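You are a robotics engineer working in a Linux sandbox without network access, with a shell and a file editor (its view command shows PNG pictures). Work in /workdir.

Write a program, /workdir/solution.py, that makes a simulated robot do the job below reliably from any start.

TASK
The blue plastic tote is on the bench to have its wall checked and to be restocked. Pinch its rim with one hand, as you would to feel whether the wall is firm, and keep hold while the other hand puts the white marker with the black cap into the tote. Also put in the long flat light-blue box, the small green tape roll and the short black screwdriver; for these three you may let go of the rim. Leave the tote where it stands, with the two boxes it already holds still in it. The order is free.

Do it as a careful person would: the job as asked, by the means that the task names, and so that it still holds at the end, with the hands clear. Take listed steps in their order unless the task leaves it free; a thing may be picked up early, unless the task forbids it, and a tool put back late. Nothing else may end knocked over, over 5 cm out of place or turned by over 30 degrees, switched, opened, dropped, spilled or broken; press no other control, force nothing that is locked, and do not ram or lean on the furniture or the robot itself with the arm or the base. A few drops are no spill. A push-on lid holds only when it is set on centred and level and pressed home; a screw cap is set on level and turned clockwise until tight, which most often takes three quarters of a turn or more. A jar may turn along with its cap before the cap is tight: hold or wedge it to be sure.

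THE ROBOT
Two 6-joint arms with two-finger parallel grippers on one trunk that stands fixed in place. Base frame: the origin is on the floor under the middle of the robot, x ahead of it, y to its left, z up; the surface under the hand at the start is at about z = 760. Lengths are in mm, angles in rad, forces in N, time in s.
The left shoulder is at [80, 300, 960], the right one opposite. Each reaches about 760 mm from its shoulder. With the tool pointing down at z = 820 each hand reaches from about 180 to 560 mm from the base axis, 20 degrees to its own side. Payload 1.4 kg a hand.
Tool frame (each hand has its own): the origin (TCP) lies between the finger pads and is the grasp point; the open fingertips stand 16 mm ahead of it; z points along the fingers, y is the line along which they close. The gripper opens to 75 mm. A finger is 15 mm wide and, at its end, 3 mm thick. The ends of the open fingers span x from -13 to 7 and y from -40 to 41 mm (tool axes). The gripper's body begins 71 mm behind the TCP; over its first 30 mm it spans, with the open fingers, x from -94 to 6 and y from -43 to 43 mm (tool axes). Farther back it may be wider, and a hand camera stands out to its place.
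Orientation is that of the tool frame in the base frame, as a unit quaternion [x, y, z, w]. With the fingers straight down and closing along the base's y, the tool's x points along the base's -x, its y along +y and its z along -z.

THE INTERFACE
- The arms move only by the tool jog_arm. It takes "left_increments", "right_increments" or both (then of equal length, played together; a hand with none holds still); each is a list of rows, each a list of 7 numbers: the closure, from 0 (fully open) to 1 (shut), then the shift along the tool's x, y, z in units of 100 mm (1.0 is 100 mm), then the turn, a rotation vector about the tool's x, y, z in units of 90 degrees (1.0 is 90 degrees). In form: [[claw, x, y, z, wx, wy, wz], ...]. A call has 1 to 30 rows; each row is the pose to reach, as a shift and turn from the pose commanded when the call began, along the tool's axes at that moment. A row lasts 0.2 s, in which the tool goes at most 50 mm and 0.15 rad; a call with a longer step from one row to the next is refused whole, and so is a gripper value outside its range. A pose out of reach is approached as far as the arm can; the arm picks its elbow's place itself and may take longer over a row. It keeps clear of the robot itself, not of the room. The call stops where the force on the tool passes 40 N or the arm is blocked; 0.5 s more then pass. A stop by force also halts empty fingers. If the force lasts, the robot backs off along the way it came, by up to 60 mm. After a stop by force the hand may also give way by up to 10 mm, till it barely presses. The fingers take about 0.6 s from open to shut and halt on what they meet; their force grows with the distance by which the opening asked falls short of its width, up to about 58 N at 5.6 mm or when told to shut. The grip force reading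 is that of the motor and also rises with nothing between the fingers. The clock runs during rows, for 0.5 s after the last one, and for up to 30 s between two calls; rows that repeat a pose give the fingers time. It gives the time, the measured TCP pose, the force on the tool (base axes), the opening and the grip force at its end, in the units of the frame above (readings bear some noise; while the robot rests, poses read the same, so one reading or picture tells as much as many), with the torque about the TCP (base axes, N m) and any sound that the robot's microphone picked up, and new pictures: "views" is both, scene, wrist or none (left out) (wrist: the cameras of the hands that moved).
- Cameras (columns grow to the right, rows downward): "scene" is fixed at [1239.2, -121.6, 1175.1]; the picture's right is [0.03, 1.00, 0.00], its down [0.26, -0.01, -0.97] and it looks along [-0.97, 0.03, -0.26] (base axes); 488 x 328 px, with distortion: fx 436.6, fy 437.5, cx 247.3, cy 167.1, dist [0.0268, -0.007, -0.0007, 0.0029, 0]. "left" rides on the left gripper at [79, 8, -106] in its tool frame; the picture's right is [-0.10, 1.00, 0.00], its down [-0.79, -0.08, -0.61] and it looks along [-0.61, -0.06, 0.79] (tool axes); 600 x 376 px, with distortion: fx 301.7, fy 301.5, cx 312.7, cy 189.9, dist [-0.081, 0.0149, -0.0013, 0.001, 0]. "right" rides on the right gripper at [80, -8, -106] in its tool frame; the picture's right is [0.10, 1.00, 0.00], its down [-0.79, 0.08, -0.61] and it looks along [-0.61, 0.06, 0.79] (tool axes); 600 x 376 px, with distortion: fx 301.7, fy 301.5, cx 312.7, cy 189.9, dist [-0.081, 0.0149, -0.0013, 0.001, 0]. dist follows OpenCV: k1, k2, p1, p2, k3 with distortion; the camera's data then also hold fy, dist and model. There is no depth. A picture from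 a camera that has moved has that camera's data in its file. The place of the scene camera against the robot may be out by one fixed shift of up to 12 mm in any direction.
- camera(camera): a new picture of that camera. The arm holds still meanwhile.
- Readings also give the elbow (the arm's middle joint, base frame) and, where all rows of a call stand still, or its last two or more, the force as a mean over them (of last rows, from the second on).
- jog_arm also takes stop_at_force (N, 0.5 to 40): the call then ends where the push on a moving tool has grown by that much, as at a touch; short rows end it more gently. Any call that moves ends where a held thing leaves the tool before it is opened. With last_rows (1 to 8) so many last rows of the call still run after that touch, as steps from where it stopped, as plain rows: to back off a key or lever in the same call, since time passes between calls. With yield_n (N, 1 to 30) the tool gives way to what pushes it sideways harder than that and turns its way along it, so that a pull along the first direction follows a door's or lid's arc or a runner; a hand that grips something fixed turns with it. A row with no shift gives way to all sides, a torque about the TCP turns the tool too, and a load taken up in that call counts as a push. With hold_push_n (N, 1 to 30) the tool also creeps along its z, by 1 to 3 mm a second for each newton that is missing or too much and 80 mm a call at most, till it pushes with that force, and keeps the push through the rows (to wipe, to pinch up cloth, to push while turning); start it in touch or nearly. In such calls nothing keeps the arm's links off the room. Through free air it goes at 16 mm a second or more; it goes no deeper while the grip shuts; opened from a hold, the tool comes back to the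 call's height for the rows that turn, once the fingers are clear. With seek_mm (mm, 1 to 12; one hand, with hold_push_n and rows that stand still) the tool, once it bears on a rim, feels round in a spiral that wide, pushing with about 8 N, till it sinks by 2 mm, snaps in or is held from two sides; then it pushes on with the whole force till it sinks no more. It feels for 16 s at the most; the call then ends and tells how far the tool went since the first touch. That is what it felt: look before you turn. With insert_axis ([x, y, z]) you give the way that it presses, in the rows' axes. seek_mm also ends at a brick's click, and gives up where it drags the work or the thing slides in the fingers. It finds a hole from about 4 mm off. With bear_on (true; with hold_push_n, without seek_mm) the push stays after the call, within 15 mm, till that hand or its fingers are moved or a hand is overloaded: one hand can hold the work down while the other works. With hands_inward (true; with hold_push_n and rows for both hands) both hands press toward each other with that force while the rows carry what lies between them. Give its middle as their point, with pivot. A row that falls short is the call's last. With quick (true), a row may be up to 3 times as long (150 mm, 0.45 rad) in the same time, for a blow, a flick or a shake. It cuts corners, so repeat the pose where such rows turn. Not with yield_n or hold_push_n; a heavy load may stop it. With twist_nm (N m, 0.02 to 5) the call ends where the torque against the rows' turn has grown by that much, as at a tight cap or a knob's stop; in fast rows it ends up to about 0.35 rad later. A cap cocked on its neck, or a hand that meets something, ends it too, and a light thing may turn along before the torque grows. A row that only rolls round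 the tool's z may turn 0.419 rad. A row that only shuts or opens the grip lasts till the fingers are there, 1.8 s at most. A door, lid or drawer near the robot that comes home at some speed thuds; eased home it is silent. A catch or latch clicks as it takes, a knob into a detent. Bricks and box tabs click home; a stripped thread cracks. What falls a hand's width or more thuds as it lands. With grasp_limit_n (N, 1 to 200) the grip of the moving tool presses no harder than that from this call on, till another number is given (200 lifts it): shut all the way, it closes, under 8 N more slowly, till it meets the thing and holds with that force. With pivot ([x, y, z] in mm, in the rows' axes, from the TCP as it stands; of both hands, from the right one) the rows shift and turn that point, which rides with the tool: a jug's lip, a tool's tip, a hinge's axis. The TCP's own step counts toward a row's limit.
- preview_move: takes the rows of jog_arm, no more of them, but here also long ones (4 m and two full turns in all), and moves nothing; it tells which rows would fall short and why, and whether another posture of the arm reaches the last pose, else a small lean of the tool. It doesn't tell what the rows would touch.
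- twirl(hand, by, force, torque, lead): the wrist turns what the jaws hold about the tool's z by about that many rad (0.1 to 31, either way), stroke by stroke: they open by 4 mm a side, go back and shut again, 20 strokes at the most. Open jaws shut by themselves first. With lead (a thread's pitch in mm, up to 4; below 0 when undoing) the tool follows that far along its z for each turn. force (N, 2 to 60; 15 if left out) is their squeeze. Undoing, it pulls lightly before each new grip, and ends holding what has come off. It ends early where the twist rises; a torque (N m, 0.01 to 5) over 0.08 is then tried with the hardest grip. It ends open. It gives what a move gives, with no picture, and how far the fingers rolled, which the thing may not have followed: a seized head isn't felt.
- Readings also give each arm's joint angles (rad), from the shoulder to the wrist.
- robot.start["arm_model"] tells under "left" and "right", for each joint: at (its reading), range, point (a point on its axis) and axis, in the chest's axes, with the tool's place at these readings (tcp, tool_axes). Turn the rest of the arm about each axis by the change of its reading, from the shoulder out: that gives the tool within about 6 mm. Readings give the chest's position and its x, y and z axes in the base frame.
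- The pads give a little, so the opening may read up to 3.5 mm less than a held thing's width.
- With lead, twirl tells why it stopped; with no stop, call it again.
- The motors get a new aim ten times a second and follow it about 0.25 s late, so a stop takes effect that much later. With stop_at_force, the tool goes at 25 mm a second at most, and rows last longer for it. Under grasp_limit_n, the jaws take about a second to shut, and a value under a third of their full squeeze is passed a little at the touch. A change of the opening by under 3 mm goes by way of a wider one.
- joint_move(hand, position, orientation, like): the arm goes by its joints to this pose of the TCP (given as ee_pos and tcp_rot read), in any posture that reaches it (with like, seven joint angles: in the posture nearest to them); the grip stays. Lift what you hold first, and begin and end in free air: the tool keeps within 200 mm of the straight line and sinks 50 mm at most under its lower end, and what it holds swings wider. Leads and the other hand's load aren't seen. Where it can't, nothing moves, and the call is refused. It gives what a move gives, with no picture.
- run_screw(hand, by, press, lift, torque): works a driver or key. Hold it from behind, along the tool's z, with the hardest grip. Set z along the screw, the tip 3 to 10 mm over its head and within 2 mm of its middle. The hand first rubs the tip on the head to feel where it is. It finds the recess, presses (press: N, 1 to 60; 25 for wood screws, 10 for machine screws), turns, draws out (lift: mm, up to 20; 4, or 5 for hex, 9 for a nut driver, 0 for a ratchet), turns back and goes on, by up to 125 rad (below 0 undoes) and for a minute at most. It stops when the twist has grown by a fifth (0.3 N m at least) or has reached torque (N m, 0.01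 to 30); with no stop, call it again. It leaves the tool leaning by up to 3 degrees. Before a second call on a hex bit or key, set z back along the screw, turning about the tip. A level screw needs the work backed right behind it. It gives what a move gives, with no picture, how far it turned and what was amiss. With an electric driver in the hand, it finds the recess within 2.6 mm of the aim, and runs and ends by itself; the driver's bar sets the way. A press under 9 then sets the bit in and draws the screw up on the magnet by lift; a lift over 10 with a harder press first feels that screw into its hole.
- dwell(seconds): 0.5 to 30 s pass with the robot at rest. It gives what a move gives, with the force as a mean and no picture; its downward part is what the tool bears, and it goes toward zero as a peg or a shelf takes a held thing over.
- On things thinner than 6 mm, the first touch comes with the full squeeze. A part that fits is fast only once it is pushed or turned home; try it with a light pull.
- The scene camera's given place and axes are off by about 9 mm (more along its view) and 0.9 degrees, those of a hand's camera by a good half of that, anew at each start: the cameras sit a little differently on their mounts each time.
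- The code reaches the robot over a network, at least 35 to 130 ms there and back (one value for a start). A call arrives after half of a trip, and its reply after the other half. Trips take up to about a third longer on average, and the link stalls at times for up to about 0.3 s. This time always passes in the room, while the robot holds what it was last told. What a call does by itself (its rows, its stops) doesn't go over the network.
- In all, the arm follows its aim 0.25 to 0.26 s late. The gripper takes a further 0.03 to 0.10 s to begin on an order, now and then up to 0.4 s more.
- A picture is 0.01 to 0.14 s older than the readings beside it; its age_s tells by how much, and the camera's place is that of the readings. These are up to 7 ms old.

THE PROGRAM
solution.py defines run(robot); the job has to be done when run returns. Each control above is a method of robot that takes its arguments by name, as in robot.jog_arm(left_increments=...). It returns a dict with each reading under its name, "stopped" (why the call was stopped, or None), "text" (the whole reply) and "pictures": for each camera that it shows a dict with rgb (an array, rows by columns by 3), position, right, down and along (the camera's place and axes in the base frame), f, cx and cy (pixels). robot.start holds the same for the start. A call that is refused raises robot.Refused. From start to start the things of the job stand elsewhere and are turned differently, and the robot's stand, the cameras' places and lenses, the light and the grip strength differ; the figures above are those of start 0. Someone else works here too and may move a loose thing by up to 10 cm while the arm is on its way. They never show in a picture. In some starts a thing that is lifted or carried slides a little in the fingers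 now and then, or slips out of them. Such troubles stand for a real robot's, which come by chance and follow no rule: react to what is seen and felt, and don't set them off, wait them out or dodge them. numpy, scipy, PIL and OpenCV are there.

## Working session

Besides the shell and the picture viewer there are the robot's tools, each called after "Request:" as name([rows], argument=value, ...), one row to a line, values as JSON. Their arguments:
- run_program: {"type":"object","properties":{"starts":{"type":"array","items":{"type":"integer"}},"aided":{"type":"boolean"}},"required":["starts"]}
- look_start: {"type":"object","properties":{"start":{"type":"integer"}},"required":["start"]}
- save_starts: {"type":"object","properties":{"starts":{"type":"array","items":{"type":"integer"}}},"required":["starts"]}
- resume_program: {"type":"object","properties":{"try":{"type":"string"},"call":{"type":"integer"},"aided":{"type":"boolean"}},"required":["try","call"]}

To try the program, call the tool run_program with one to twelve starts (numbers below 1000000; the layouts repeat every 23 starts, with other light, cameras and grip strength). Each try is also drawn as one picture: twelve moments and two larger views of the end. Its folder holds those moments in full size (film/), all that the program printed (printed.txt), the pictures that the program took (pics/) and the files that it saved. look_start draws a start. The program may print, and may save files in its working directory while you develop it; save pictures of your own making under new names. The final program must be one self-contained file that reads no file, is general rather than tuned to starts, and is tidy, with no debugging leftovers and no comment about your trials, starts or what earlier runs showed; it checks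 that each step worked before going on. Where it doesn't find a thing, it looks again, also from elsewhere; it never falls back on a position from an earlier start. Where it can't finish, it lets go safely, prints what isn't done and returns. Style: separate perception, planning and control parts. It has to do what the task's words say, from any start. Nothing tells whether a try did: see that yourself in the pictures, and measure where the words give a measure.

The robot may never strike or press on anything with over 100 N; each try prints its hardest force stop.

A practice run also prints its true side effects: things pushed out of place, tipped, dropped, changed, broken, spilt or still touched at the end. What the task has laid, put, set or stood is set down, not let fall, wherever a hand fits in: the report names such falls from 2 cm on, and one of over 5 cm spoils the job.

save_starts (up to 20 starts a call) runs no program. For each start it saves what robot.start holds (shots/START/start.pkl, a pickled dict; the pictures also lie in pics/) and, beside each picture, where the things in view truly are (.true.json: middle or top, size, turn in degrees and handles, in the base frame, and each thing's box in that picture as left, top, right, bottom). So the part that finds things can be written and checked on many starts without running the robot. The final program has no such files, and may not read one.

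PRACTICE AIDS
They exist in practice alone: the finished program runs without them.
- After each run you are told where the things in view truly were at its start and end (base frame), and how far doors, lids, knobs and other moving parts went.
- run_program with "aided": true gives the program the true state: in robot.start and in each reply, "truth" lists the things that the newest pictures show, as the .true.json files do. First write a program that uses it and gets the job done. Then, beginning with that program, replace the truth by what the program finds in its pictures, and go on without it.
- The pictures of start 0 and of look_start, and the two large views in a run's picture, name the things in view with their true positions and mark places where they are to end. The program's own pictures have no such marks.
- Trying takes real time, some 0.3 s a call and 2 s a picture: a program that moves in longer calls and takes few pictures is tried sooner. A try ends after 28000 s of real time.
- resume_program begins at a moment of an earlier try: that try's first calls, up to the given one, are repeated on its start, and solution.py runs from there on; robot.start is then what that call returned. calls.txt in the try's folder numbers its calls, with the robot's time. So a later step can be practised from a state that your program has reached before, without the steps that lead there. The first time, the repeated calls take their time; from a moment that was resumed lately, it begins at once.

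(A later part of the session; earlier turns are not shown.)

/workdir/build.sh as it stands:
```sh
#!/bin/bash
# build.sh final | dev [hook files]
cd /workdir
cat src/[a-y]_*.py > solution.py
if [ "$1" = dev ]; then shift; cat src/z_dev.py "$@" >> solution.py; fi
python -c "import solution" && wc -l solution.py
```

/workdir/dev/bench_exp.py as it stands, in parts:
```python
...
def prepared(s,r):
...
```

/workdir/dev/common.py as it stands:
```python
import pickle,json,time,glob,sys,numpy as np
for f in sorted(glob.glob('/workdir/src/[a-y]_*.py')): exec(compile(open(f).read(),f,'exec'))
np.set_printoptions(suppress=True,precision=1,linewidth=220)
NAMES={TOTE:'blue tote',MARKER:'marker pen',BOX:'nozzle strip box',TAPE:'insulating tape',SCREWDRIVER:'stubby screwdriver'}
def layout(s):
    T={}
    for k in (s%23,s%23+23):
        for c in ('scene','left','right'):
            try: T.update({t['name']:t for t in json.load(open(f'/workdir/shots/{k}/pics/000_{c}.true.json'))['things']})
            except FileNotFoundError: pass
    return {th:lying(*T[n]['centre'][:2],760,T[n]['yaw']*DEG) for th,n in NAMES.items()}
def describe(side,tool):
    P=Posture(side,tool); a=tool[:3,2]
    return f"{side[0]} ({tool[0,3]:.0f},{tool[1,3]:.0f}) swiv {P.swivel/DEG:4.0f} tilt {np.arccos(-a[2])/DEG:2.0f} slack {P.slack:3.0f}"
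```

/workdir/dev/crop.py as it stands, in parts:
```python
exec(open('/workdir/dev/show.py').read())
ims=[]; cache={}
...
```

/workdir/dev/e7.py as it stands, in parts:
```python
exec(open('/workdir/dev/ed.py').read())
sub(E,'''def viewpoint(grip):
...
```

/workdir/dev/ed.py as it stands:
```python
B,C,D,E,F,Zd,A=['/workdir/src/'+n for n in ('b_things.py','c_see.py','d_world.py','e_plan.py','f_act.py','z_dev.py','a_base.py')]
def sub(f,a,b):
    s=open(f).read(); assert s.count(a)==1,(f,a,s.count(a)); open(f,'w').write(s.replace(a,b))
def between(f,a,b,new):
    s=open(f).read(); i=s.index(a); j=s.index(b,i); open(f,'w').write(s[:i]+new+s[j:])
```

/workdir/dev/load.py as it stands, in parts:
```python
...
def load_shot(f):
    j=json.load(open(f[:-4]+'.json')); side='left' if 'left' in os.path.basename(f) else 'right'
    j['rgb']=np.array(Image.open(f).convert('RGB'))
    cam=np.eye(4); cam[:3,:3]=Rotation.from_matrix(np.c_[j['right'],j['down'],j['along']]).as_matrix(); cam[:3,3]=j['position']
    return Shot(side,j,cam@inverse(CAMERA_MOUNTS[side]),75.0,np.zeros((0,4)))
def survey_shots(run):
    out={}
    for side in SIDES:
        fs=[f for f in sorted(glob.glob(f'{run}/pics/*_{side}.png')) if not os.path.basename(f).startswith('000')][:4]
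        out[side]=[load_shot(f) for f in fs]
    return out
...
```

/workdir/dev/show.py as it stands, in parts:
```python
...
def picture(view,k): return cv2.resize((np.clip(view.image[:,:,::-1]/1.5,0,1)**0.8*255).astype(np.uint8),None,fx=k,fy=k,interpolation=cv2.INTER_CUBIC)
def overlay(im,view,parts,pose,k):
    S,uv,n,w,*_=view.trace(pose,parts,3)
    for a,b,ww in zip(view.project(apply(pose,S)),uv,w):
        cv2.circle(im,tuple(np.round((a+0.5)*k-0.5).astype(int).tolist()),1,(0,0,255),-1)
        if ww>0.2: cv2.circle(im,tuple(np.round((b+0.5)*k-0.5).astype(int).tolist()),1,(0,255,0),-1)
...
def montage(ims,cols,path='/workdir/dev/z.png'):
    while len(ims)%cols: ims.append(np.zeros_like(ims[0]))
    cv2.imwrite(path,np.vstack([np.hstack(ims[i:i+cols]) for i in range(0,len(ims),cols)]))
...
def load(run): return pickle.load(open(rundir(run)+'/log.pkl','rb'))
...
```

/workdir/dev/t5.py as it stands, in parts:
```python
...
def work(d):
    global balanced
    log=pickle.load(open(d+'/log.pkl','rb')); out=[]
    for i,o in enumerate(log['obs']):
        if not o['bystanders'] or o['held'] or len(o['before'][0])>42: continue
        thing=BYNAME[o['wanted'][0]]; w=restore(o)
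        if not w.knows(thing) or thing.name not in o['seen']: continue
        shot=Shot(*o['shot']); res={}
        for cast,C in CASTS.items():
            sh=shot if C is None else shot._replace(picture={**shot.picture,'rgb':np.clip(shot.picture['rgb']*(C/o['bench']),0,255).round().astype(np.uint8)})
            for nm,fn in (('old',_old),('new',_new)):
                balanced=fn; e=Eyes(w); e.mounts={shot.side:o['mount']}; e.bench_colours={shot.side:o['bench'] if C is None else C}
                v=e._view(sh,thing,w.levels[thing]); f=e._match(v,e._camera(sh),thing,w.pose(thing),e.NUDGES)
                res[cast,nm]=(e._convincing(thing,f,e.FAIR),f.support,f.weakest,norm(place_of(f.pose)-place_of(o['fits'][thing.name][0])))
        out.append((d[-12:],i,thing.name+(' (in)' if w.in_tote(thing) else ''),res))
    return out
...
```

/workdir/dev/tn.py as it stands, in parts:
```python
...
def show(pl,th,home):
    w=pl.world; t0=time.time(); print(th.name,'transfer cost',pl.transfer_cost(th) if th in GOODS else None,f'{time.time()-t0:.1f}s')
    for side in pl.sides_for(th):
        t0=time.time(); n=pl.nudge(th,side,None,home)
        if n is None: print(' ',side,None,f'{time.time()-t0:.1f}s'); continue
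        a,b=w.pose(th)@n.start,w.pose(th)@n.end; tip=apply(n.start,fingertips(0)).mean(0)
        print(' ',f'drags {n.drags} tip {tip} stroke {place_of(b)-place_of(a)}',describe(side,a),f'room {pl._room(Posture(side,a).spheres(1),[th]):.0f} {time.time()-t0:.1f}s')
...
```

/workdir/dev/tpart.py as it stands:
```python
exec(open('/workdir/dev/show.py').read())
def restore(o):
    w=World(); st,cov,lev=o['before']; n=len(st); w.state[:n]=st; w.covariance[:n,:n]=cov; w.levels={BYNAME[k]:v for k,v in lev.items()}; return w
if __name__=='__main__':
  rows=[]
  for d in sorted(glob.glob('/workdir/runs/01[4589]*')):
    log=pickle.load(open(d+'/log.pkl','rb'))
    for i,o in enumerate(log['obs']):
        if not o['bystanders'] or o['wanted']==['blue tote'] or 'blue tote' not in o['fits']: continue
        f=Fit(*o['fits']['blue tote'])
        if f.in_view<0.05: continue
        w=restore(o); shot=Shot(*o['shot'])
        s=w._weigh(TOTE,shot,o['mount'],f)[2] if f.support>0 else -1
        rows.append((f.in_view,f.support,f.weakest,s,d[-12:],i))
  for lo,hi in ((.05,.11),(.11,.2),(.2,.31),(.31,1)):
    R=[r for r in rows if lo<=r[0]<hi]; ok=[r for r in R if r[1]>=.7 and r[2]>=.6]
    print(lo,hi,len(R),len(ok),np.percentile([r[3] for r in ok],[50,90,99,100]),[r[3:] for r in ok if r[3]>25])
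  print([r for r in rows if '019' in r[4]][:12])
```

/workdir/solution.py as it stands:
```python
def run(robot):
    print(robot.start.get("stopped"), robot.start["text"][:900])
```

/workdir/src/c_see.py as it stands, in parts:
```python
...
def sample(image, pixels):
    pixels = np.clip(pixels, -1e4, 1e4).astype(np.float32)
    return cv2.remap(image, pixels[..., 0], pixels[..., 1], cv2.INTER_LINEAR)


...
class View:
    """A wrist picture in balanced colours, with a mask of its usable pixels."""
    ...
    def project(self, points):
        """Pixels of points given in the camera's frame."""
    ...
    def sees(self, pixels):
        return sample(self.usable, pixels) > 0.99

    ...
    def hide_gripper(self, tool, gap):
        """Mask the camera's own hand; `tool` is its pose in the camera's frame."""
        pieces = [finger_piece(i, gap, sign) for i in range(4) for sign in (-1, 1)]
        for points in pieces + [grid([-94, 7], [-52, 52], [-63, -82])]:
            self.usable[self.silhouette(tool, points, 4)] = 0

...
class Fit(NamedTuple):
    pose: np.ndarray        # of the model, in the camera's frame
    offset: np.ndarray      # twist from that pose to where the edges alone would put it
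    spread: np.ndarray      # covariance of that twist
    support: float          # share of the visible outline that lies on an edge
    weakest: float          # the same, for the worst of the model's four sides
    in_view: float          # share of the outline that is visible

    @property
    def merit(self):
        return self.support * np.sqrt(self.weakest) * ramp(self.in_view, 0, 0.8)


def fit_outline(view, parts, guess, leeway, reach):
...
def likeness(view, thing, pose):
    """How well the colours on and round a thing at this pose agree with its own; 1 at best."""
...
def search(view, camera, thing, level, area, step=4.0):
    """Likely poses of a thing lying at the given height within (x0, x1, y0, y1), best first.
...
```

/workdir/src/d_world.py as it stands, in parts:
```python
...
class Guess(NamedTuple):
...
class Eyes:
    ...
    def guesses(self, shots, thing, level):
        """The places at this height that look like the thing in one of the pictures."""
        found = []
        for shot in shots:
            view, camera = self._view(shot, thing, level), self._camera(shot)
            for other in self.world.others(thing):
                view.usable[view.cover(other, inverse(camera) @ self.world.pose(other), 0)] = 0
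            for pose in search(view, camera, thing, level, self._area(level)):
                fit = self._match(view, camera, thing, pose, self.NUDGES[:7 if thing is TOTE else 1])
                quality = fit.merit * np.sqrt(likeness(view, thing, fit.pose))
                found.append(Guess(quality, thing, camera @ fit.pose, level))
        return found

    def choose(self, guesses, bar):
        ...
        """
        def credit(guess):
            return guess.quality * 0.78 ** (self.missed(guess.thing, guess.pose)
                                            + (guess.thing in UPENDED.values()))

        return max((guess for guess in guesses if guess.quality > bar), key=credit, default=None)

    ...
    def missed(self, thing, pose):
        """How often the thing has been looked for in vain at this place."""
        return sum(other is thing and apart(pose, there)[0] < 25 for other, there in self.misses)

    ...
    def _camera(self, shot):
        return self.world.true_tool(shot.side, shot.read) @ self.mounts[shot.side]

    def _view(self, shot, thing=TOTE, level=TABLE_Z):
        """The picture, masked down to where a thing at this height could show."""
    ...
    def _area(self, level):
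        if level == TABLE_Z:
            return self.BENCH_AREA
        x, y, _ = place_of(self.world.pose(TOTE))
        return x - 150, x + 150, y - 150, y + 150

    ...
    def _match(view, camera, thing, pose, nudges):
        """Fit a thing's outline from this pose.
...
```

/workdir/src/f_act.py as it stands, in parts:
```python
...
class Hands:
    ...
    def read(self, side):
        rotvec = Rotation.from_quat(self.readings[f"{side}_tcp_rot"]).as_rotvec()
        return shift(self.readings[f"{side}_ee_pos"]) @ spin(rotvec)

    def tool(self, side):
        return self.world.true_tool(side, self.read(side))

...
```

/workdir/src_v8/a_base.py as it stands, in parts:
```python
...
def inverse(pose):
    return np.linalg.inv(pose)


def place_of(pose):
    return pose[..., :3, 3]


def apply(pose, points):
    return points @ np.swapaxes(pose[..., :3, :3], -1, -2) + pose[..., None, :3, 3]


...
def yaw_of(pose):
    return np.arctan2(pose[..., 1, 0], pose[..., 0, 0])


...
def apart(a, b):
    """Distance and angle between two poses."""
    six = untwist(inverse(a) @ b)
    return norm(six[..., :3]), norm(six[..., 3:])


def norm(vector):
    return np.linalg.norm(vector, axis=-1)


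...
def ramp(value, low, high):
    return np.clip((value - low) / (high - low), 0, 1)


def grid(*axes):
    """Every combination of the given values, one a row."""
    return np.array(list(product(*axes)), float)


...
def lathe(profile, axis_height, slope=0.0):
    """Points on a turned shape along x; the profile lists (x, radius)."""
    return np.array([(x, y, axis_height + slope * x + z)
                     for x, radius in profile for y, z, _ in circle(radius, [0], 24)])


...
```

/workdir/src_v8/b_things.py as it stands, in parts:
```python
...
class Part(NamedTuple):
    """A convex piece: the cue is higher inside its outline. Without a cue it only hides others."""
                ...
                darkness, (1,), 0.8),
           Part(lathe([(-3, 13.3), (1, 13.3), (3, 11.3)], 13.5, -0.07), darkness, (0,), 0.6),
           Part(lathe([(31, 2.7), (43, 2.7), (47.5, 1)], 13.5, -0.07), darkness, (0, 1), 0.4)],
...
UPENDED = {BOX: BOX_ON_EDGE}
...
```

Request:
resume_program(try="032_start402", call=73)

```text
start 402: the program ran to its end; ended at 121 s after 0 calls; force stops 1, the hardest at 40 N; side effects: none; picture: runs/035_start402/film.png
truly, at the start (base frame, mm): marker pen middle [519.0, -236.0, 769.0], turned 116.0 degrees; blue tote middle [550.0, 33.0, 804.0], turned -171.0 degrees; nozzle strip box middle [532.0, 298.0, 770.0], turned -25.0 degrees; insulating tape middle [516.0, 414.0, 769.0], turned 175.0 degrees; stubby screwdriver middle [507.0, -456.0, 776.0], turned -43.0 degrees; swab box middle [508.0, 26.0, 795.0], turned -81.0 degrees; lint-free foam pad middle [685.0, -325.0, 776.0]; tool drawer middle [530.0, 360.0, 609.0], slid to 0.0 (shut 0.0, open 340.0); filter box middle [594.0, 30.0, 795.0], turned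 -81.0 degrees; blue print button middle [735.0, -212.0, 788.0], slid to -0.0 (shut 0.0, open 4.0); cartridge drawer middle [530.0, -90.0, 609.0], slid to 0.0 (shut 0.0, open 340.0); ink cartridge middle [777.0, 260.0, 835.0], turned -90.0 degrees; tape drawer middle [530.0, -540.0, 609.0], slid to 0.0 (shut 0.0, open 340.0); proof printer power switch middle [800.0, -212.0, 790.0], turned to 90.0 degrees (shut 0.0, open 90.0); bench scale middle [770.0, -470.0, 769.0], turned -90.0 degrees; lab beaker middle [820.0, -330.0, 807.0], turned -90.0 degrees
truly, at the end (base frame, mm): marker pen middle [554.0, 13.0, 835.0], turned 99.0 degrees; blue tote middle [550.0, 32.0, 804.0], turned -171.0 degrees; nozzle strip box middle [532.0, 298.0, 770.0], turned -25.0 degrees; insulating tape middle [516.0, 414.0, 769.0], turned 175.0 degrees; stubby screwdriver middle [507.0, -456.0, 776.0], turned -43.0 degrees; tool drawer middle [530.0, 360.0, 609.0], slid to 0.0 (shut 0.0, open 340.0); swab box middle [508.0, 25.0, 795.0], turned -81.0 degrees; ink cartridge middle [777.0, 260.0, 835.0], turned -90.0 degrees; filter box middle [594.0, 30.0, 795.0], turned -81.0 degrees; proof head middle [842.0, 260.0, 865.0], slid to 0.0 (shut 0.0, open 350.0); proof sheet middle [790.0, 80.0, 782.0], its own corners [[736.0, 153.0, 782.0], [739.0, 5.0, 782.0], [844.0, 7.0, 782.0], [841.0, 155.0, 782.0]], 100% lying open; proof sheet middle [855.0, 490.0, 760.0], its own corners [[808.0, 567.0, 760.0], [797.0, 420.0, 760.0], [902.0, 413.0, 760.0], [913.0, 560.0, 760.0]], 100% lying open; cartridge drawer middle [530.0, -90.0, 609.0], slid to 0.0 (shut 0.0, open 340.0); lint-free foam pad middle [685.0, -325.0, 776.0]
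truly, parts that move: tool drawer slides from 0 (shut) to 340 (open) mm: 0 at the start, 0 to 0 on the way, 0 at the end; blue print button slides from 0 (shut) to 4 (open) mm: -0 at the start, -0 to -0 on the way, -0 at the end; cartridge drawer slides from 0 (shut) to 340 (open) mm: 0 at the start, 0 to 0 on the way, 0 at the end; tape drawer slides from 0 (shut) to 340 (open) mm: 0 at the start, 0 to 0 on the way, 0 at the end; proof printer power switch turns from 0 (shut) to 90 (open) degrees: 90 at the start, 90 to 90 on the way, 90 at the end; proof head slides from 0 (shut) to 350 (open) mm: 0 at the start, 0 to 0 on the way, 0 at the end
stopped in row 1 (left hand): the force on the tool passed its limit at 40 N (the readings are from after the stop); the commanded pose is now the measured one time_s: 121.1
left_ee_pos: [495.7, 312.3, 785.1]
left_tcp_rot: [0.192, 0.911, -0.083, 0.356]
left_contact_force: [-1.5, -0.7, 0.8]
left_wrist_torque: [0.07, 0.02, 0.02]
left_finger_gap: 65.8
left_finger_force: 0.0
left_joint angles: [-0.131, 0.541, 0.0, 2.131, -0.194, 1.196, -0.415]
left_elbow: [215.5, 322.3, 1186.6]
right_ee_pos: [297.9, -343.6, 1006.9]
right_tcp_rot: [0.013, 0.991, -0.007, 0.136]
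right_contact_force: [0.5, 0.6, -1.4]
right_wrist_torque: [0.03, 0.0, -0.02]
right_finger_gap: 74.9
right_finger_force: 0.1
right_joint angles: [-0.176, -0.195, 0.0, 1.883, 1.182, 1.539, -0.145]
right_elbow: [29.2, -296.1, 1222.1]
left joints allow a turn about the tool's z of: [1.571, -2.443]
chest position: [-0.1, 0.1, 960.0]
chest axes: [[1.0, 0.0, 0.0001], [0.0, 1.0, 0.0], [-0.0001, 0.0, 1.0]]
stops so far: 1, the hardest at 40 N
stopped in row 1 (left hand): the force on the tool passed i
```

```bash
cd /workdir && ./build.sh final; sleep 120; cat dev/tote_c.log; ls -la dev/tote_c.pkl && python dev/cscore.py dev/tote_c.pkl
```

```text
1794 solution.py
-rw-r--r-- 1 agent agent 565252 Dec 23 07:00 dev/tote_c.pkl
blue tote
  q0    n115 true [0.57 0.6  0.65 0.77] false [0.31 0.41 0.53 0.63] 010.111:0(0.60/0.60) 016.203:0(0.60/0.63)
  q1    n115 true [0.45 0.48 0.52 0.66] false [0.25 0.33 0.42 0.5 ] 010.111:0(0.48/0.48) 016.203:0(0.48/0.50)
  b0.3  n115 true [0.54 0.59 0.63 0.72] false [0.23 0.34 0.41 0.46]
  b1.3  n115 true [0.43 0.47 0.51 0.62] false [0.19 0.27 0.33 0.37]
  b.5   n115 true [0.52 0.57 0.61 0.71] false [0.17 0.3  0.37 0.44]
```

```bash
cd /workdir && export OMP_NUM_THREADS=1 OPENBLAS_NUM_THREADS=1; time python dev/cands.py dev/c33.pkl 24; python dev/cscore.py dev/c33.pkl
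```

```text
352
blue tote
  q0    n35 true [0.59 0.61 0.7  0.76] false [0.29 0.39 0.5  0.71] 033.410:0(0.59/0.71)
  q1    n35 true [0.47 0.49 0.59 0.65] false [0.23 0.31 0.4  0.57] 033.410:0(0.47/0.57)
  b0.3  n35 true [0.58 0.59 0.63 0.72] false [0.2  0.35 0.41 0.5 ]
  b1.3  n35 true [0.46 0.47 0.52 0.6 ] false [0.16 0.28 0.34 0.4 ]
  b.5   n35 true [0.51 0.57 0.59 0.68] false [0.14 0.32 0.37 0.4 ]
light-blue box
  q0    n105 true [0.26 0.4  0.5  0.87] false [0.28 0.35 0.4  0.62] 028.325:12(0.35/0.39) 028.325:16(0.00/0.35) 028.325:20(0.00/0.34) 028.325:28(0.00/0.41) 028.325:30(0.00/0.32) 028.325:32(0.26/0.36)
  q1    n105 true [0.22 0.32 0.4  0.8 ] false [0.23 0.28 0.33 0.56] 028.325:12(0.30/0.31) 028.325:28(0.00/0.36) 028.325:32(0.22/0.34)
  b0.3  n105 true [0.24 0.32 0.48 0.85] false [0.26 0.32 0.37 0.48] 028.325:32(0.24/0.31)
  b1.3  n105 true [0.2  0.26 0.38 0.75] false [0.21 0.27 0.31 0.39]
  b.5   n105 true [0.2  0.29 0.46 0.83] false [0.24 0.31 0.35 0.47]
light-blue box on its edge
  q0    n18 true [0.15 0.16 0.19 0.56] false [0.36 0.38 0.4  0.42] 028.325:19(0.15/0.37) 028.325:21(0.18/0.32) 028.325:31(0.16/0.33)
  q1    n18 true [0.12 0.13 0.15 0.52] false [0.29 0.3  0.34 0.38]
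  b0.3  n18 true [0.1  0.11 0.13 0.55] false [0.32 0.34 0.37 0.39]
  b1.3  n18 true [0.08 0.09 0.11 0.49] false [0.25 0.27 0.3  0.38]
  b.5   n18 true [0.07 0.08 0.1  0.52] false [0.3  0.32 0.34 0.39]
marker
  q0    n64 true [0.58 0.64 0.71 0.85] false [0.26 0.34 0.48 0.86]
  q1    n64 true [0.46 0.51 0.65 0.8 ] false [0.22 0.32 0.38 0.86]
  b0.3  n64 true [0.57 0.62 0.69 0.83] false [0.22 0.29 0.41 0.86]
  b1.3  n64 true [0.46 0.5  0.63 0.78] false [0.18 0.24 0.33 0.86]
  b.5   n64 true [0.57 0.61 0.67 0.82] false [0.2  0.25 0.37 0.86]
screwdriver
  q0    n87 true [0.05 0.25 0.42 0.61] false [0.24 0.3  0.38 0.52] 028.325:6(0.30/0.34) 029.325:14(0.19/0.52)
  q1    n87 true [0.04 0.2  0.39 0.58] false [0.21 0.26 0.38 0.52] 028.325:6(0.24/0.34) 029.325:14(0.15/0.52)
  b0.3  n87 true [0.04 0.18 0.34 0.54] false [0.19 0.25 0.3  0.43] 024.306:4(0.31/0.40) 029.325:14(0.13/0.36)
  b1.3  n87 true [0.03 0.15 0.32 0.52] false [0.16 0.22 0.28 0.43] 024.306:4(0.31/0.40) 029.325:14(0.10/0.36)
  b.5   n87 true [0.03 0.13 0.26 0.49] false [0.16 0.22 0.26 0.42] 024.306:4(0.22/0.39)
tape roll
  q0    n43 true [0.73 0.74 0.8  0.91] false [0.   0.   0.   0.26]
  q1    n43 true [0.65 0.74 0.79 0.88] false [0.   0.   0.   0.21]
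  b0.3  n43 true [0.68 0.72 0.77 0.9 ] false [0.   0.   0.   0.18]
  b1.3  n43 true [0.59 0.71 0.75 0.86] false [0.   0.   0.   0.14]
  b.5   n43 true [0.65 0.69 0.76 0.86] false [0.   0.   0.   0.13]
real	4m18.825s
user	8m17.929s
sys	0m7.024s
```

```bash
cd /workdir && python - <<'E'
exec(open('dev/ed.py').read())
sub(D,'''    pose: np.ndarray
    level: float


class Eyes''','''    pose: np.ndarray
    level: float
    shot: Shot

    def backs(self, other):
        """Whether this is a second picture's word for the other guess."""
        distance, _ = apart(self.pose, other.pose)
        aligned = self.thing.round or abs(np.sin(yaw_of(self.pose) - yaw_of(other.pose))) < 0.35
        return self.thing is other.thing and self.shot is not other.shot and distance < 30 and aligned


class Eyes''')
sub(D,"found.append(Guess(quality, thing, camera @ fit.pose, level))","found.append(Guess(quality, thing, camera @ fit.pose, level, shot))")
sub(D,'''        def credit(guess):
            return guess.quality * 0.78 ** (self.missed(guess.thing, guess.pose)
                                            + (guess.thing in UPENDED.values()))
''','''        def credit(guess):
            backing = max((other.quality for other in guesses if other.backs(guess)), default=0)
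            doubts = self.missed(guess.thing, guess.pose) + (guess.thing in UPENDED.values())
            return (guess.quality + 0.4 * min(backing, guess.quality)) * 0.78 ** doubts
''')
E
grep -h "ADOPT screw" runs/0{24,25,27,28,29,33}*/trace.txt | awk '{print $3}' | sort | tr '\n' ' '; echo; grep "ADOPT screwdriver q0.[34]" runs/0{24,25,27,28,29,33}*/trace.txt
```

```text
q0.26 q0.27 q0.30 q0.31 q0.31 q0.34 q0.34 q0.34 q0.34 q0.35 q0.35 q0.36 q0.38 q0.38 q0.39 q0.43 q0.50 q0.51 q0.51 q0.52 q0.52 q0.56 q0.56 q0.57 q0.57 q0.58 q0.58 q0.59 q0.59 q0.60 q0.61 q0.62 q0.64 q0.64 q0.65 q0.66 q0.67 q0.67 q0.69 q0.69 q0.70 q0.73 q0.73 q0.73 q0.73 q0.74 q0.75 q0.75 q0.75 q0.76 q0.76 q0.76 q0.77 q0.77 q0.80 q0.80 q0.81 q0.82 q0.83 q0.86 
runs/025_start314/trace.txt:   ADOPT screwdriver q0.30 level 760 at [572. -23. 758.] 77 err [515. 148.] 78
runs/025_start314/trace.txt:   ADOPT screwdriver q0.34 level 826 at [340.  -2. 827.] 70 err [283. 169.] 71
runs/025_start314/trace.txt:   ADOPT screwdriver q0.34 level 760 at [577. -28. 758.] 77 err [520. 143.] 78
runs/025_start314/trace.txt:   ADOPT screwdriver q0.35 level 826 at [339.  -8. 824.] 67 err [282. 163.] 68
runs/025_start315/trace.txt:   ADOPT screwdriver q0.31 level 826 at [423.  98. 826.] -16 err [939. 862.] -43
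runs/025_start315/trace.txt:   ADOPT screwdriver q0.35 level 826 at [384. 107. 824.] 150 err [900. 871.] -57
runs/025_start315/trace.txt:   ADOPT screwdriver q0.38 level 826 at [383. 107. 825.] 150 err [899. 871.] -57
runs/025_start316/trace.txt:   ADOPT screwdriver q0.36 level 826 at [416. 165. 829.] 172 err [406. 623.] -54
runs/025_start316/trace.txt:   ADOPT screwdriver q0.31 level 826 at [416. 165. 829.] 171 err [406. 623.] -55
runs/025_start316/trace.txt:   ADOPT screwdriver q0.34 level 826 at [415. 165. 829.] 171 err [405. 623.] -55
runs/025_start317/trace.txt:   ADOPT screwdriver q0.38 level 826 at [ 392. -156.  826.] -157 err [-17. -31.] -15
runs/028_start325/trace.txt:   ADOPT screwdriver q0.34 level 760 at [ 688. -232.  760.] 165 err [232. 212.] -80
runs/028_start325/trace.txt:   ADOPT screwdriver q0.39 level 760 at [ 448. -433.  760.] 63 err [-8. 11.] -2
runs/028_start326/trace.txt:   ADOPT screwdriver q0.43 level 760 at [ 404. -304.  759.] -90 err [  7. -10.] -0
```

```bash
cd /workdir && cat > dev/sd_c.py <<'E'
exec(open('/workdir/dev/bench_exp.py').read().split("if __name__")[0])
def work2(o):
    s,r,b=o; w,e=prepared(s,r); e.bench_colours=b; thing=SCREWDRIVER
    S=survey_shots(r); C=[]; T=layout(s)[thing]
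    for k,shot in enumerate(S['right']):
        view,camera=e._view(shot,thing,TABLE_Z),e._camera(shot)
        for pose in search(view,camera,thing,TABLE_Z,e._area(TABLE_Z)):
            fit=e._match(view,camera,thing,pose,e.NUDGES[:1]); P=camera@fit.pose
            C.append(dict(k=k,level=TABLE_Z,P=P,s=fit.support,w=fit.weakest,v=fit.in_view,l=likeness(view,thing,fit.pose),fit=fit.pose))
    return dict(run=r.split('/')[-1],n=0,thing=thing.name,truth=(place_of(T),yaw_of(T)/DEG),C=C,s=s)
if __name__=='__main__':
    with Pool(2) as p: R=p.map(work2,B,1)
    pickle.dump(R,open('/workdir/dev/sd_c.pkl','wb'))
    rows=[]
    for r in R:
        c,y=r['truth']; T=[d for d in r['C'] if norm(d['P'][:2,3]-c[:2])<60 and np.cos(yaw_of(d['P'])-y*DEG)>0.85]
        q=lambda d:d['s']*np.sqrt(d['w'])*ramp(d['v'],0,.8)*np.sqrt(d['l'])
        d=max(T,key=q,default=None)
        rows.append((q(d) if d else 0,r['run'],r['s']%23,c[:2],round(y),d and f"k{d['k']} s{d['s']:.2f} w{d['w']:.2f} v{d['v']:.2f} l{d['l']:.2f}"))
    rows.sort(key=lambda r:r[0]); print(np.percentile([r[0] for r in rows],[0,5,10,25,50,75])*100)
    for r in rows[:24]: print(f'{r[0]:.2f}',*r[1:])
E
export OMP_NUM_THREADS=1 OPENBLAS_NUM_THREADS=1; time python dev/sd_c.py
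```

```text
[ 5.8 46.3 51.5 60.4 70.7 75.6]
0.06 009_start100 8 [ 453. -423.] 160 k0 s0.24 w0.25 v0.70 l0.30
0.42 016_start204 20 [ 503. -455.] -109 k0 s0.70 w0.56 v1.00 l0.65
0.43 028_start325 3 [ 456. -444.] 65 k1 s0.69 w0.58 v1.00 l0.68
0.44 015_start145 7 [ 578. -417.] -166 k0 s0.83 w0.50 v1.00 l0.56
0.44 024_start306 7 [ 578. -417.] -166 k0 s0.81 w0.50 v1.00 l0.60
0.46 032_start411 20 [ 503. -455.] -109 k0 s0.73 w0.60 v1.00 l0.66
0.46 016_start211 4 [ 397. -360.] -100 k3 s0.70 w0.64 v1.00 l0.68
0.47 027_start319 20 [ 503. -455.] -109 k1 s0.68 w0.67 v1.00 l0.71
0.47 017_start214 7 [ 578. -417.] -166 k0 s0.81 w0.50 v1.00 l0.68
0.50 032_start408 17 [ 595. -414.] 148 k2 s0.73 w0.69 v0.88 l0.69
0.51 016_start203 19 [ 472. -495.] -84 k3 s0.78 w0.78 v1.00 l0.54
0.51 010_start114 22 [ 461. -363.] -104 k1 s0.79 w0.62 v0.94 l0.69
0.52 013_start122 7 [ 578. -417.] -166 k2 s0.84 w0.56 v1.00 l0.69
0.53 010_start112 20 [ 503. -455.] -109 k1 s0.75 w0.73 v1.00 l0.68
0.53 029_start330 8 [ 453. -423.] 160 k3 s0.91 w0.83 v0.68 l0.56
0.54 032_start410 19 [ 472. -495.] -84 k0 s0.79 w0.67 v1.00 l0.69
0.54 015_start155 17 [ 595. -414.] 148 k0 s0.80 w0.67 v1.00 l0.68
0.54 016_start201 17 [ 595. -414.] 148 k2 s0.78 w0.71 v1.00 l0.68
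0.55 028_start326 4 [ 397. -360.] -100 k1 s0.80 w0.64 v1.00 l0.71
0.55 016_start208 1 [ 503. -348.] 114 k2 s0.89 w0.56 v1.00 l0.69
0.56 010_start109 17 [ 595. -414.] 148 k2 s0.81 w0.75 v0.90 l0.63
0.56 009_start106 14 [ 530. -379.] -111 k0 s0.85 w0.62 v1.00 l0.71
0.58 032_start406 15 [ 450. -512.] -146 k3 s0.95 w0.86 v1.00 l0.43
0.59 010_start113 21 [ 466. -355.] 36 k1 s0.89 w0.80 v0.96 l0.55
real	1m2.621s
user	1m56.731s
sys	0m3.961s
```

```bash
cd /workdir && cat > dev/sd_v.py <<'E'
exec(open('/workdir/dev/bench_exp.py').read().split("if __name__")[0])
exec(open('/workdir/dev/show.py').read().split("\n",1)[1].split("if __name__")[0])
R={r['s']:r for r in pickle.load(open('/workdir/dev/sd_c.pkl','rb'))}; ims=[]
for s in map(int,sys.argv[1:]):
    _,run,b=next(o for o in B if o[0]==s); r=R[s]; c,y=r['truth']; S=survey_shots(run)['right']
    q=lambda d:d['s']*np.sqrt(d['w'])*ramp(d['v'],0,.8)*np.sqrt(d['l'])
    d=max([d for d in r['C'] if norm(d['P'][:2,3]-c[:2])<60 and np.cos(yaw_of(d['P'])-y*DEG)>0.85],key=q)
    v=View(S[d['k']].picture,b['right']); k=5; im=picture(v,k); overlay(im,v,SCREWDRIVER.parts,d['fit'],k)
    u=(v.project(place_of(d['fit']))*k).astype(int); im=cv2.copyMakeBorder(im,200,200,250,250,0)[u[1]:u[1]+400,u[0]:u[0]+500].copy()
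    cv2.putText(im,f"{s} s{d['s']:.2f} w{d['w']:.2f} l{d['l']:.2f}",(5,20),0,0.6,(0,255,255),2); ims.append(im)
montage(ims,3)
E
python dev/sd_v.py 100 204 325 145 211 408
```

```text
(no output)
```

View /workdir/dev/z.png

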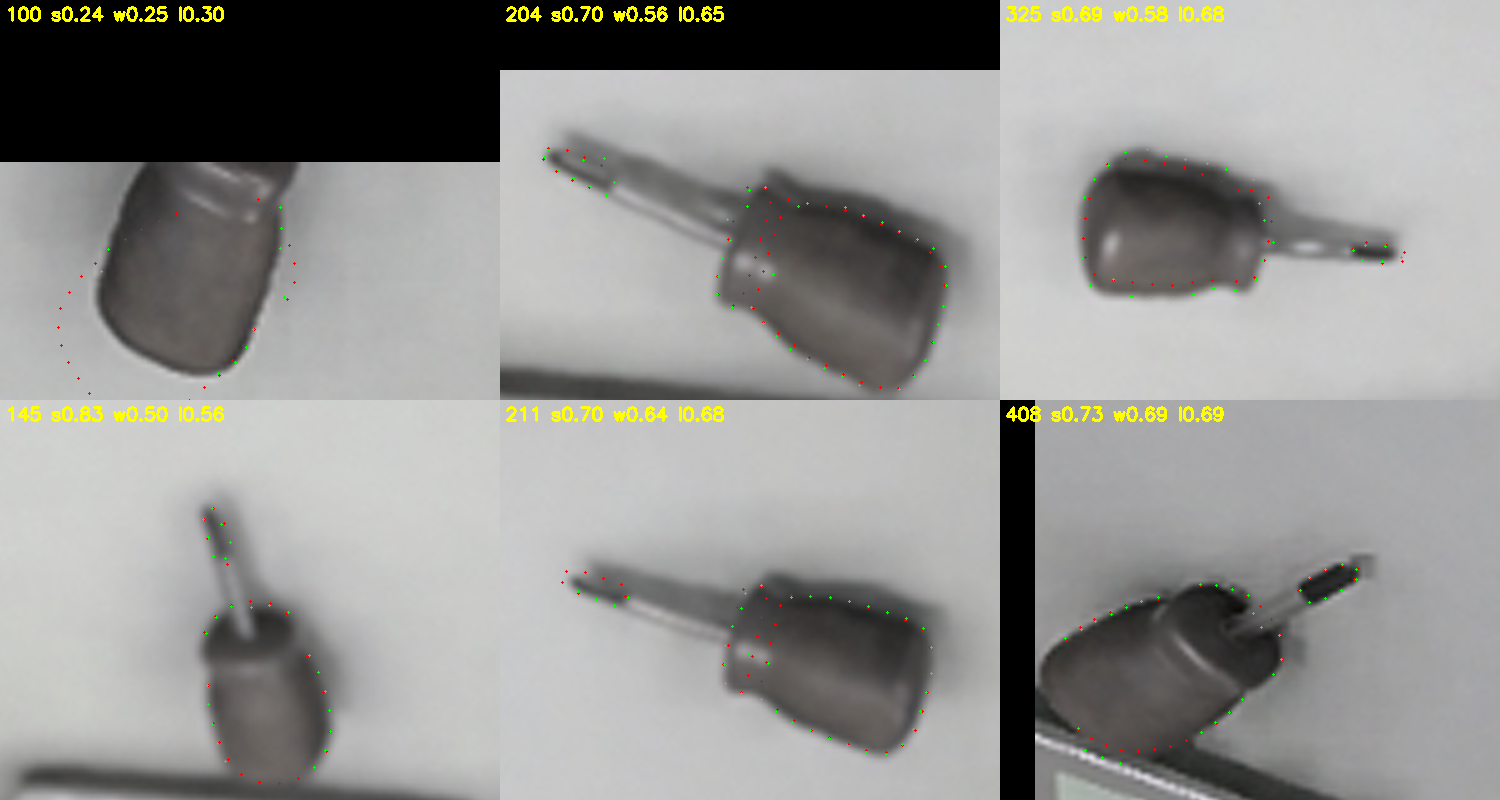

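```bash
cd /workdir && python - <<'E'
exec(open('dev/ed.py').read())
sub(B,"Part(lathe([(-3, 13.3), (1, 13.3), (3, 11.3)], 13.5, -0.07), darkness, (0,), 0.6),","Part(lathe([(-8, 12.5), (-3, 13.3), (1, 13.3), (3, 11.3)], 13.5, -0.07),\n                darkness, (0,), 0.6),")
E
export OMP_NUM_THREADS=1 OPENBLAS_NUM_THREADS=1; python dev/sd_c.py | head -14; python dev/cscore.py dev/sd_c.pkl
sed -e "s/if not w.knows(thing) or/if thing is not SCREWDRIVER or not w.knows(thing) or/" -e "s/^CASTS=.*/CASTS={'nat':None}/" dev/t5.py > dev/t5s.py; python dev/t5s.py
```

```text
[ 6.4 49.3 55.9 63.8 71.4 75.1]
0.06 009_start100 8 [ 453. -423.] 160 k0 s0.27 w0.25 v0.70 l0.30
0.34 024_start306 7 [ 578. -417.] -166 k0 s0.78 w0.33 v1.00 l0.58
0.42 028_start325 3 [ 456. -444.] 65 k0 s0.87 w0.67 v0.57 l0.69
0.45 015_start145 7 [ 578. -417.] -166 k0 s0.83 w0.50 v1.00 l0.57
0.45 013_start122 7 [ 578. -417.] -166 k0 s0.77 w0.50 v1.00 l0.69
0.47 017_start214 7 [ 578. -417.] -166 k0 s0.81 w0.50 v1.00 l0.68
0.50 016_start203 19 [ 472. -495.] -84 k3 s0.76 w0.71 v1.00 l0.61
0.51 015_start155 17 [ 595. -414.] 148 k0 s0.76 w0.67 v1.00 l0.67
0.52 032_start406 15 [ 450. -512.] -146 k1 s0.83 w0.73 v1.00 l0.53
0.54 032_start408 17 [ 595. -414.] 148 k2 s0.78 w0.69 v0.90 l0.69
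0.55 016_start201 17 [ 595. -414.] 148 k2 s0.78 w0.71 v1.00 l0.69
0.56 024_start300 1 [ 503. -348.] 114 k1 s0.80 w0.70 v1.00 l0.69
0.56 010_start109 17 [ 595. -414.] 148 k2 s0.81 w0.76 v0.90 l0.63
screwdriver
  q0    n115 true [0.34 0.51 0.61 0.72] false [0.27 0.33 0.5  0.61] 009.100:0(0.00/0.44) 016.203:0(0.00/0.57) 024.306:0(0.34/0.41)
  q1    n115 true [0.34 0.48 0.61 0.71] false [0.24 0.31 0.5  0.61] 009.100:0(0.00/0.36) 016.203:0(0.00/0.57) 024.306:0(0.34/0.41)
  b0.3  n115 true [0.24 0.43 0.56 0.67] false [0.22 0.28 0.44 0.61] 009.100:0(0.00/0.41) 015.145:0(0.31/0.36) 016.203:0(0.00/0.55)
  b1.3  n115 true [0.24 0.42 0.54 0.66] false [0.2  0.28 0.44 0.61] 009.100:0(0.00/0.35) 015.145:0(0.31/0.36) 016.203:0(0.00/0.55)
  b.5   n115 true [0.17 0.36 0.52 0.65] false [0.2  0.26 0.42 0.61] 009.100:0(0.00/0.39) 015.145:0(0.22/0.33) 016.203:0(0.00/0.54)
screwdriver 78
    nat    | old miss  1 s10 0.82 w10 0.46 d50/90/max 0.1 1.1 2.5 | new miss  1 s10 0.82 w10 0.46 d50/90/max 0.1 1.2 2.5
screwdriver (in) 22
    nat    | old miss  0 s10 0.81 w10 0.50 d50/90/max 0.4 3.0 3.8 | new miss  0 s10 0.81 w10 0.50 d50/90/max 0.5 3.2 6.5
```

```bash
cd /workdir && ./build.sh dev
```

```text
1892 solution.py
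```

Request:
save_starts(starts=[500,501,502,503,504,505,506,507,508,509,510,511,512,513,514,515,516,517,518,519])

```text
shots/500: start.pkl, pics/000_scene.true.json, pics/000_right.true.json, pics/000_left.true.json
shots/501: start.pkl, pics/000_scene.true.json, pics/000_right.true.json, pics/000_left.true.json
shots/502: start.pkl, pics/000_scene.true.json, pics/000_right.true.json, pics/000_left.true.json
shots/503: start.pkl, pics/000_scene.true.json, pics/000_right.true.json, pics/000_left.true.json
shots/504: start.pkl, pics/000_scene.true.json, pics/000_right.true.json, pics/000_left.true.json
shots/505: start.pkl, pics/000_scene.true.json, pics/000_right.true.json, pics/000_left.true.json
shots/506: start.pkl, pics/000_scene.true.json, pics/000_right.true.json, pics/000_left.true.json
shots/507: start.pkl, pics/000_scene.true.json, pics/000_right.true.json, pics/000_left.true.json
shots/508: start.pkl, pics/000_scene.true.json, pics/000_right.true.json, pics/000_left.true.json
shots/509: start.pkl, pics/000_scene.true.json, pics/000_right.true.json, pics/000_left.true.json
shots/510: start.pkl, pics/000_scene.true.json, pics/000_right.true.json, pics/000_left.true.json
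shots/511: start.pkl, pics/000_scene.true.json, pics/000_right.true.json, pics/000_left.true.json
shots/512: start.pkl, pics/000_scene.true.json, pics/000_right.true.json, pics/000_left.true.json
shots/513: start.pkl, pics/000_scene.true.json, pics/000_right.true.json, pics/000_left.true.json
shots/514: start.pkl, pics/000_scene.true.json, pics/000_right.true.json, pics/000_left.true.json
shots/515: start.pkl, pics/000_scene.true.json, pics/000_right.true.json, pics/000_left.true.json
shots/516: start.pkl, pics/000_scene.true.json, pics/000_right.true.json, pics/000_left.true.json
shots/517: start.pkl, pics/000_scene.true.json, pics/000_right.true.json, pics/000_left.true.json
shots/518: start.pkl, pics/000_scene.true.json, pics/000_right.true.json, pics/000_left.true.json
shots/519: start.pkl, pics/000_scene.true.json, pics/000_right.true.json, pics/000_left.true.json
```

```bash
cd /workdir && ls shots | tr '\n' ' ' && tail -3 solution.py && ls runs | tail -3
```

```text
0 1 10 11 12 13 14 15 16 17 18 19 2 20 21 22 23 24 25 26 27 28 29 3 30 31 32 33 34 35 36 37 38 39 4 5 500 501 502 503 504 505 506 507 508 509 510 511 512 513 514 515 516 517 518 519 6 7 8 9     except Exception: print(traceback.format_exc())
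    finally:
        open('trace.txt','w').write('\n'.join(_LINES)+'\n'); pickle.dump(_LOG,open('log.pkl','wb'))
033_start410
034_start402
035_start402
```

Request:
save_starts(starts=[520,521,522,523,524,525,526,527,528,529,530,531,532,533,534,535,536,537,538,539])

```text
shots/520: start.pkl, pics/000_scene.true.json, pics/000_right.true.json, pics/000_left.true.json
shots/521: start.pkl, pics/000_scene.true.json, pics/000_right.true.json, pics/000_left.true.json
shots/522: start.pkl, pics/000_scene.true.json, pics/000_right.true.json, pics/000_left.true.json
shots/523: start.pkl, pics/000_scene.true.json, pics/000_right.true.json, pics/000_left.true.json
shots/524: start.pkl, pics/000_scene.true.json, pics/000_right.true.json, pics/000_left.true.json
shots/525: start.pkl, pics/000_scene.true.json, pics/000_right.true.json, pics/000_left.true.json
shots/526: start.pkl, pics/000_scene.true.json, pics/000_right.true.json, pics/000_left.true.json
shots/527: start.pkl, pics/000_scene.true.json, pics/000_right.true.json, pics/000_left.true.json
shots/528: start.pkl, pics/000_scene.true.json, pics/000_right.true.json, pics/000_left.true.json
shots/529: start.pkl, pics/000_scene.true.json, pics/000_right.true.json, pics/000_left.true.json
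shots/530: start.pkl, pics/000_scene.true.json, pics/000_right.true.json, pics/000_left.true.json
shots/531: start.pkl, pics/000_scene.true.json, pics/000_right.true.json, pics/000_left.true.json
shots/532: start.pkl, pics/000_scene.true.json, pics/000_right.true.json, pics/000_left.true.json
shots/533: start.pkl, pics/000_scene.true.json, pics/000_right.true.json, pics/000_left.true.json
shots/534: start.pkl, pics/000_scene.true.json, pics/000_right.true.json, pics/000_left.true.json
shots/535: start.pkl, pics/000_scene.true.json, pics/000_right.true.json, pics/000_left.true.json
shots/536: start.pkl, pics/000_scene.true.json, pics/000_right.true.json, pics/000_left.true.json
shots/537: start.pkl, pics/000_scene.true.json, pics/000_right.true.json, pics/000_left.true.json
shots/538: start.pkl, pics/000_scene.true.json, pics/000_right.true.json, pics/000_left.true.json
shots/539: start.pkl, pics/000_scene.true.json, pics/000_right.true.json, pics/000_left.true.json
```

Request:
save_starts(starts=[540,541,542,543,544,545,546,547,548,549,550,551,552,553,554,555,556,557,558,559])

```text
shots/540: start.pkl, pics/000_scene.true.json, pics/000_right.true.json, pics/000_left.true.json
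shots/541: start.pkl, pics/000_scene.true.json, pics/000_right.true.json, pics/000_left.true.json
shots/542: start.pkl, pics/000_scene.true.json, pics/000_right.true.json, pics/000_left.true.json
shots/543: start.pkl, pics/000_scene.true.json, pics/000_right.true.json, pics/000_left.true.json
shots/544: start.pkl, pics/000_scene.true.json, pics/000_right.true.json, pics/000_left.true.json
shots/545: start.pkl, pics/000_scene.true.json, pics/000_right.true.json, pics/000_left.true.json
shots/546: start.pkl, pics/000_scene.true.json, pics/000_right.true.json, pics/000_left.true.json
shots/547: start.pkl, pics/000_scene.true.json, pics/000_right.true.json, pics/000_left.true.json
shots/548: start.pkl, pics/000_scene.true.json, pics/000_right.true.json, pics/000_left.true.json
shots/549: start.pkl, pics/000_scene.true.json, pics/000_right.true.json, pics/000_left.true.json
shots/550: start.pkl, pics/000_scene.true.json, pics/000_right.true.json, pics/000_left.true.json
shots/551: start.pkl, pics/000_scene.true.json, pics/000_right.true.json, pics/000_left.true.json
shots/552: start.pkl, pics/000_scene.true.json, pics/000_right.true.json, pics/000_left.true.json
shots/553: start.pkl, pics/000_scene.true.json, pics/000_right.true.json, pics/000_left.true.json
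shots/554: start.pkl, pics/000_scene.true.json, pics/000_right.true.json, pics/000_left.true.json
shots/555: start.pkl, pics/000_scene.true.json, pics/000_right.true.json, pics/000_left.true.json
shots/556: start.pkl, pics/000_scene.true.json, pics/000_right.true.json, pics/000_left.true.json
shots/557: start.pkl, pics/000_scene.true.json, pics/000_right.true.json, pics/000_left.true.json
shots/558: start.pkl, pics/000_scene.true.json, pics/000_right.true.json, pics/000_left.true.json
shots/559: start.pkl, pics/000_scene.true.json, pics/000_right.true.json, pics/000_left.true.json
```

Request:
save_starts(starts=[560,561,562,563,564,565,566,567,568,569,570,571,572,573,574,575,576,577,578,579])

```text
shots/560: start.pkl, pics/000_scene.true.json, pics/000_right.true.json, pics/000_left.true.json
shots/561: start.pkl, pics/000_scene.true.json, pics/000_right.true.json, pics/000_left.true.json
shots/562: start.pkl, pics/000_scene.true.json, pics/000_right.true.json, pics/000_left.true.json
shots/563: start.pkl, pics/000_scene.true.json, pics/000_right.true.json, pics/000_left.true.json
shots/564: start.pkl, pics/000_scene.true.json, pics/000_right.true.json, pics/000_left.true.json
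shots/565: start.pkl, pics/000_scene.true.json, pics/000_right.true.json, pics/000_left.true.json
shots/566: start.pkl, pics/000_scene.true.json, pics/000_right.true.json, pics/000_left.true.json
shots/567: start.pkl, pics/000_scene.true.json, pics/000_right.true.json, pics/000_left.true.json
shots/568: start.pkl, pics/000_scene.true.json, pics/000_right.true.json, pics/000_left.true.json
shots/569: start.pkl, pics/000_scene.true.json, pics/000_right.true.json, pics/000_left.true.json
shots/570: start.pkl, pics/000_scene.true.json, pics/000_right.true.json, pics/000_left.true.json
shots/571: start.pkl, pics/000_scene.true.json, pics/000_right.true.json, pics/000_left.true.json
shots/572: start.pkl, pics/000_scene.true.json, pics/000_right.true.json, pics/000_left.true.json
shots/573: start.pkl, pics/000_scene.true.json, pics/000_right.true.json, pics/000_left.true.json
shots/574: start.pkl, pics/000_scene.true.json, pics/000_right.true.json, pics/000_left.true.json
shots/575: start.pkl, pics/000_scene.true.json, pics/000_right.true.json, pics/000_left.true.json
shots/576: start.pkl, pics/000_scene.true.json, pics/000_right.true.json, pics/000_left.true.json
shots/577: start.pkl, pics/000_scene.true.json, pics/000_right.true.json, pics/000_left.true.json
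shots/578: start.pkl, pics/000_scene.true.json, pics/000_right.true.json, pics/000_left.true.json
shots/579: start.pkl, pics/000_scene.true.json, pics/000_right.true.json, pics/000_left.true.json
```

```bash
cd /workdir && cat > dev/screen.py <<'E'
exec(open('/workdir/dev/load.py').read())
rows=[]
for s in range(500,580):
    for side in SIDES:
        shot=load_shot(f'shots/{s}/pics/000_{side}.png'); tool=inverse(CAMERA_MOUNTS[side])
        v=View(shot.picture,np.ones(3)); v.hide_gripper(tool,75)
        bench=grid(np.arange(340,580,6),SIDES[side]*np.arange(180,560,6),[TABLE_Z])
        px=v.project(apply(tool@inverse(shot.read),bench))[None]; ok=v.sees(px)
        b=np.median(sample(v.image,px)[ok],0)
        g=v.image.mean(-1); hp=np.abs(g-cv2.medianBlur(g,5)); noise=np.mean(np.minimum(sample(hp,px)[ok],8))
        gr=np.hypot(cv2.Sobel(g,cv2.CV_32F,1,0),cv2.Sobel(g,cv2.CV_32F,0,1)); g2=cv2.GaussianBlur(g,(0,0),2); gr2=np.hypot(cv2.Sobel(g2,cv2.CV_32F,1,0),cv2.Sobel(g2,cv2.CV_32F,0,1))
        finger=np.median(g[v.usable==0][5000:])
        rows.append((s,side,b,noise,np.percentile(gr,99.7)/np.percentile(gr2,99.7),finger/b.mean()))
def show(title,key):
    print(title)
    for r in sorted(rows,key=key)[:4]: print('  ',r[0],r[0]%23,r[1],r[2].round(),f'noise {r[3]:.2f} sharp {r[4]:.2f} finger {r[5]:.2f}')
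show('bright',lambda r:-r[2].max()); show('dark',lambda r:r[2].mean()); show('blue',lambda r:r[2][0]/r[2][2]); show('red',lambda r:r[2][2]/r[2][0])
show('noisy',lambda r:-r[3]/r[2].mean()); show('blurred',lambda r:r[4]); show('flat',lambda r:-r[5])
E
python dev/screen.py
```

```text
bright
   544 15 left [222. 243. 253.] noise 0.70 sharp 2.12 finger 0.34
   533 4 right [211. 227. 238.] noise 0.71 sharp 2.11 finger 0.26
   545 16 right [234. 236. 227.] noise 0.62 sharp 1.83 finger 0.30
   525 19 right [233. 234. 221.] noise 0.73 sharp 2.36 finger 0.36
dark
   503 20 left [100. 105. 108.] noise 0.64 sharp 2.28 finger 0.30
   570 18 left [121. 122. 121.] noise 0.57 sharp 2.32 finger 0.26
   549 20 left [116. 122. 127.] noise 0.67 sharp 2.21 finger 0.25
   565 13 right [138. 135. 132.] noise 0.72 sharp 2.67 finger 0.32
blue
   577 2 left [188. 212. 230.] noise 0.67 sharp 2.35 finger 0.33
   512 6 right [148. 167. 176.] noise 0.84 sharp 2.68 finger 0.27
   504 21 right [178. 199. 209.] noise 0.69 sharp 2.41 finger 0.26
   533 4 left [153. 167. 179.] noise 0.62 sharp 2.21 finger 0.28
red
   522 16 right [233. 213. 195.] noise 0.62 sharp 2.24 finger 0.26
   534 5 right [176. 171. 153.] noise 0.67 sharp 2.07 finger 0.35
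   540 11 right [158. 150. 139.] noise 0.71 sharp 2.32 finger 0.26
   502 19 right [156. 152. 140.] noise 0.61 sharp 2.12 finger 0.29
noisy
   503 20 left [100. 105. 108.] noise 0.64 sharp 2.28 finger 0.30
   540 11 left [151. 149. 145.] noise 0.86 sharp 3.06 finger 0.32
   549 20 left [116. 122. 127.] noise 0.67 sharp 2.21 finger 0.25
   537 8 left [155. 160. 160.] noise 0.85 sharp 2.62 finger 0.32
blurred
   504 21 left [166. 172. 170.] noise 0.57 sharp 1.75 finger 0.30
   518 12 right [192. 194. 191.] noise 0.65 sharp 1.79 finger 0.25
   561 9 right [192. 197. 192.] noise 0.58 sharp 1.80 finger 0.28
   529 0 right [167. 168. 158.] noise 0.58 sharp 1.80 finger 0.25
flat
   568 16 left [179. 189. 189.] noise 0.91 sharp 3.18 finger 0.37
   554 2 left [178. 186. 196.] noise 0.57 sharp 1.99 finger 0.37
   545 16 left [197. 210. 209.] noise 0.64 sharp 1.90 finger 0.36
   525 19 right [233. 234. 221.] noise 0.73 sharp 2.36 finger 0.36
```

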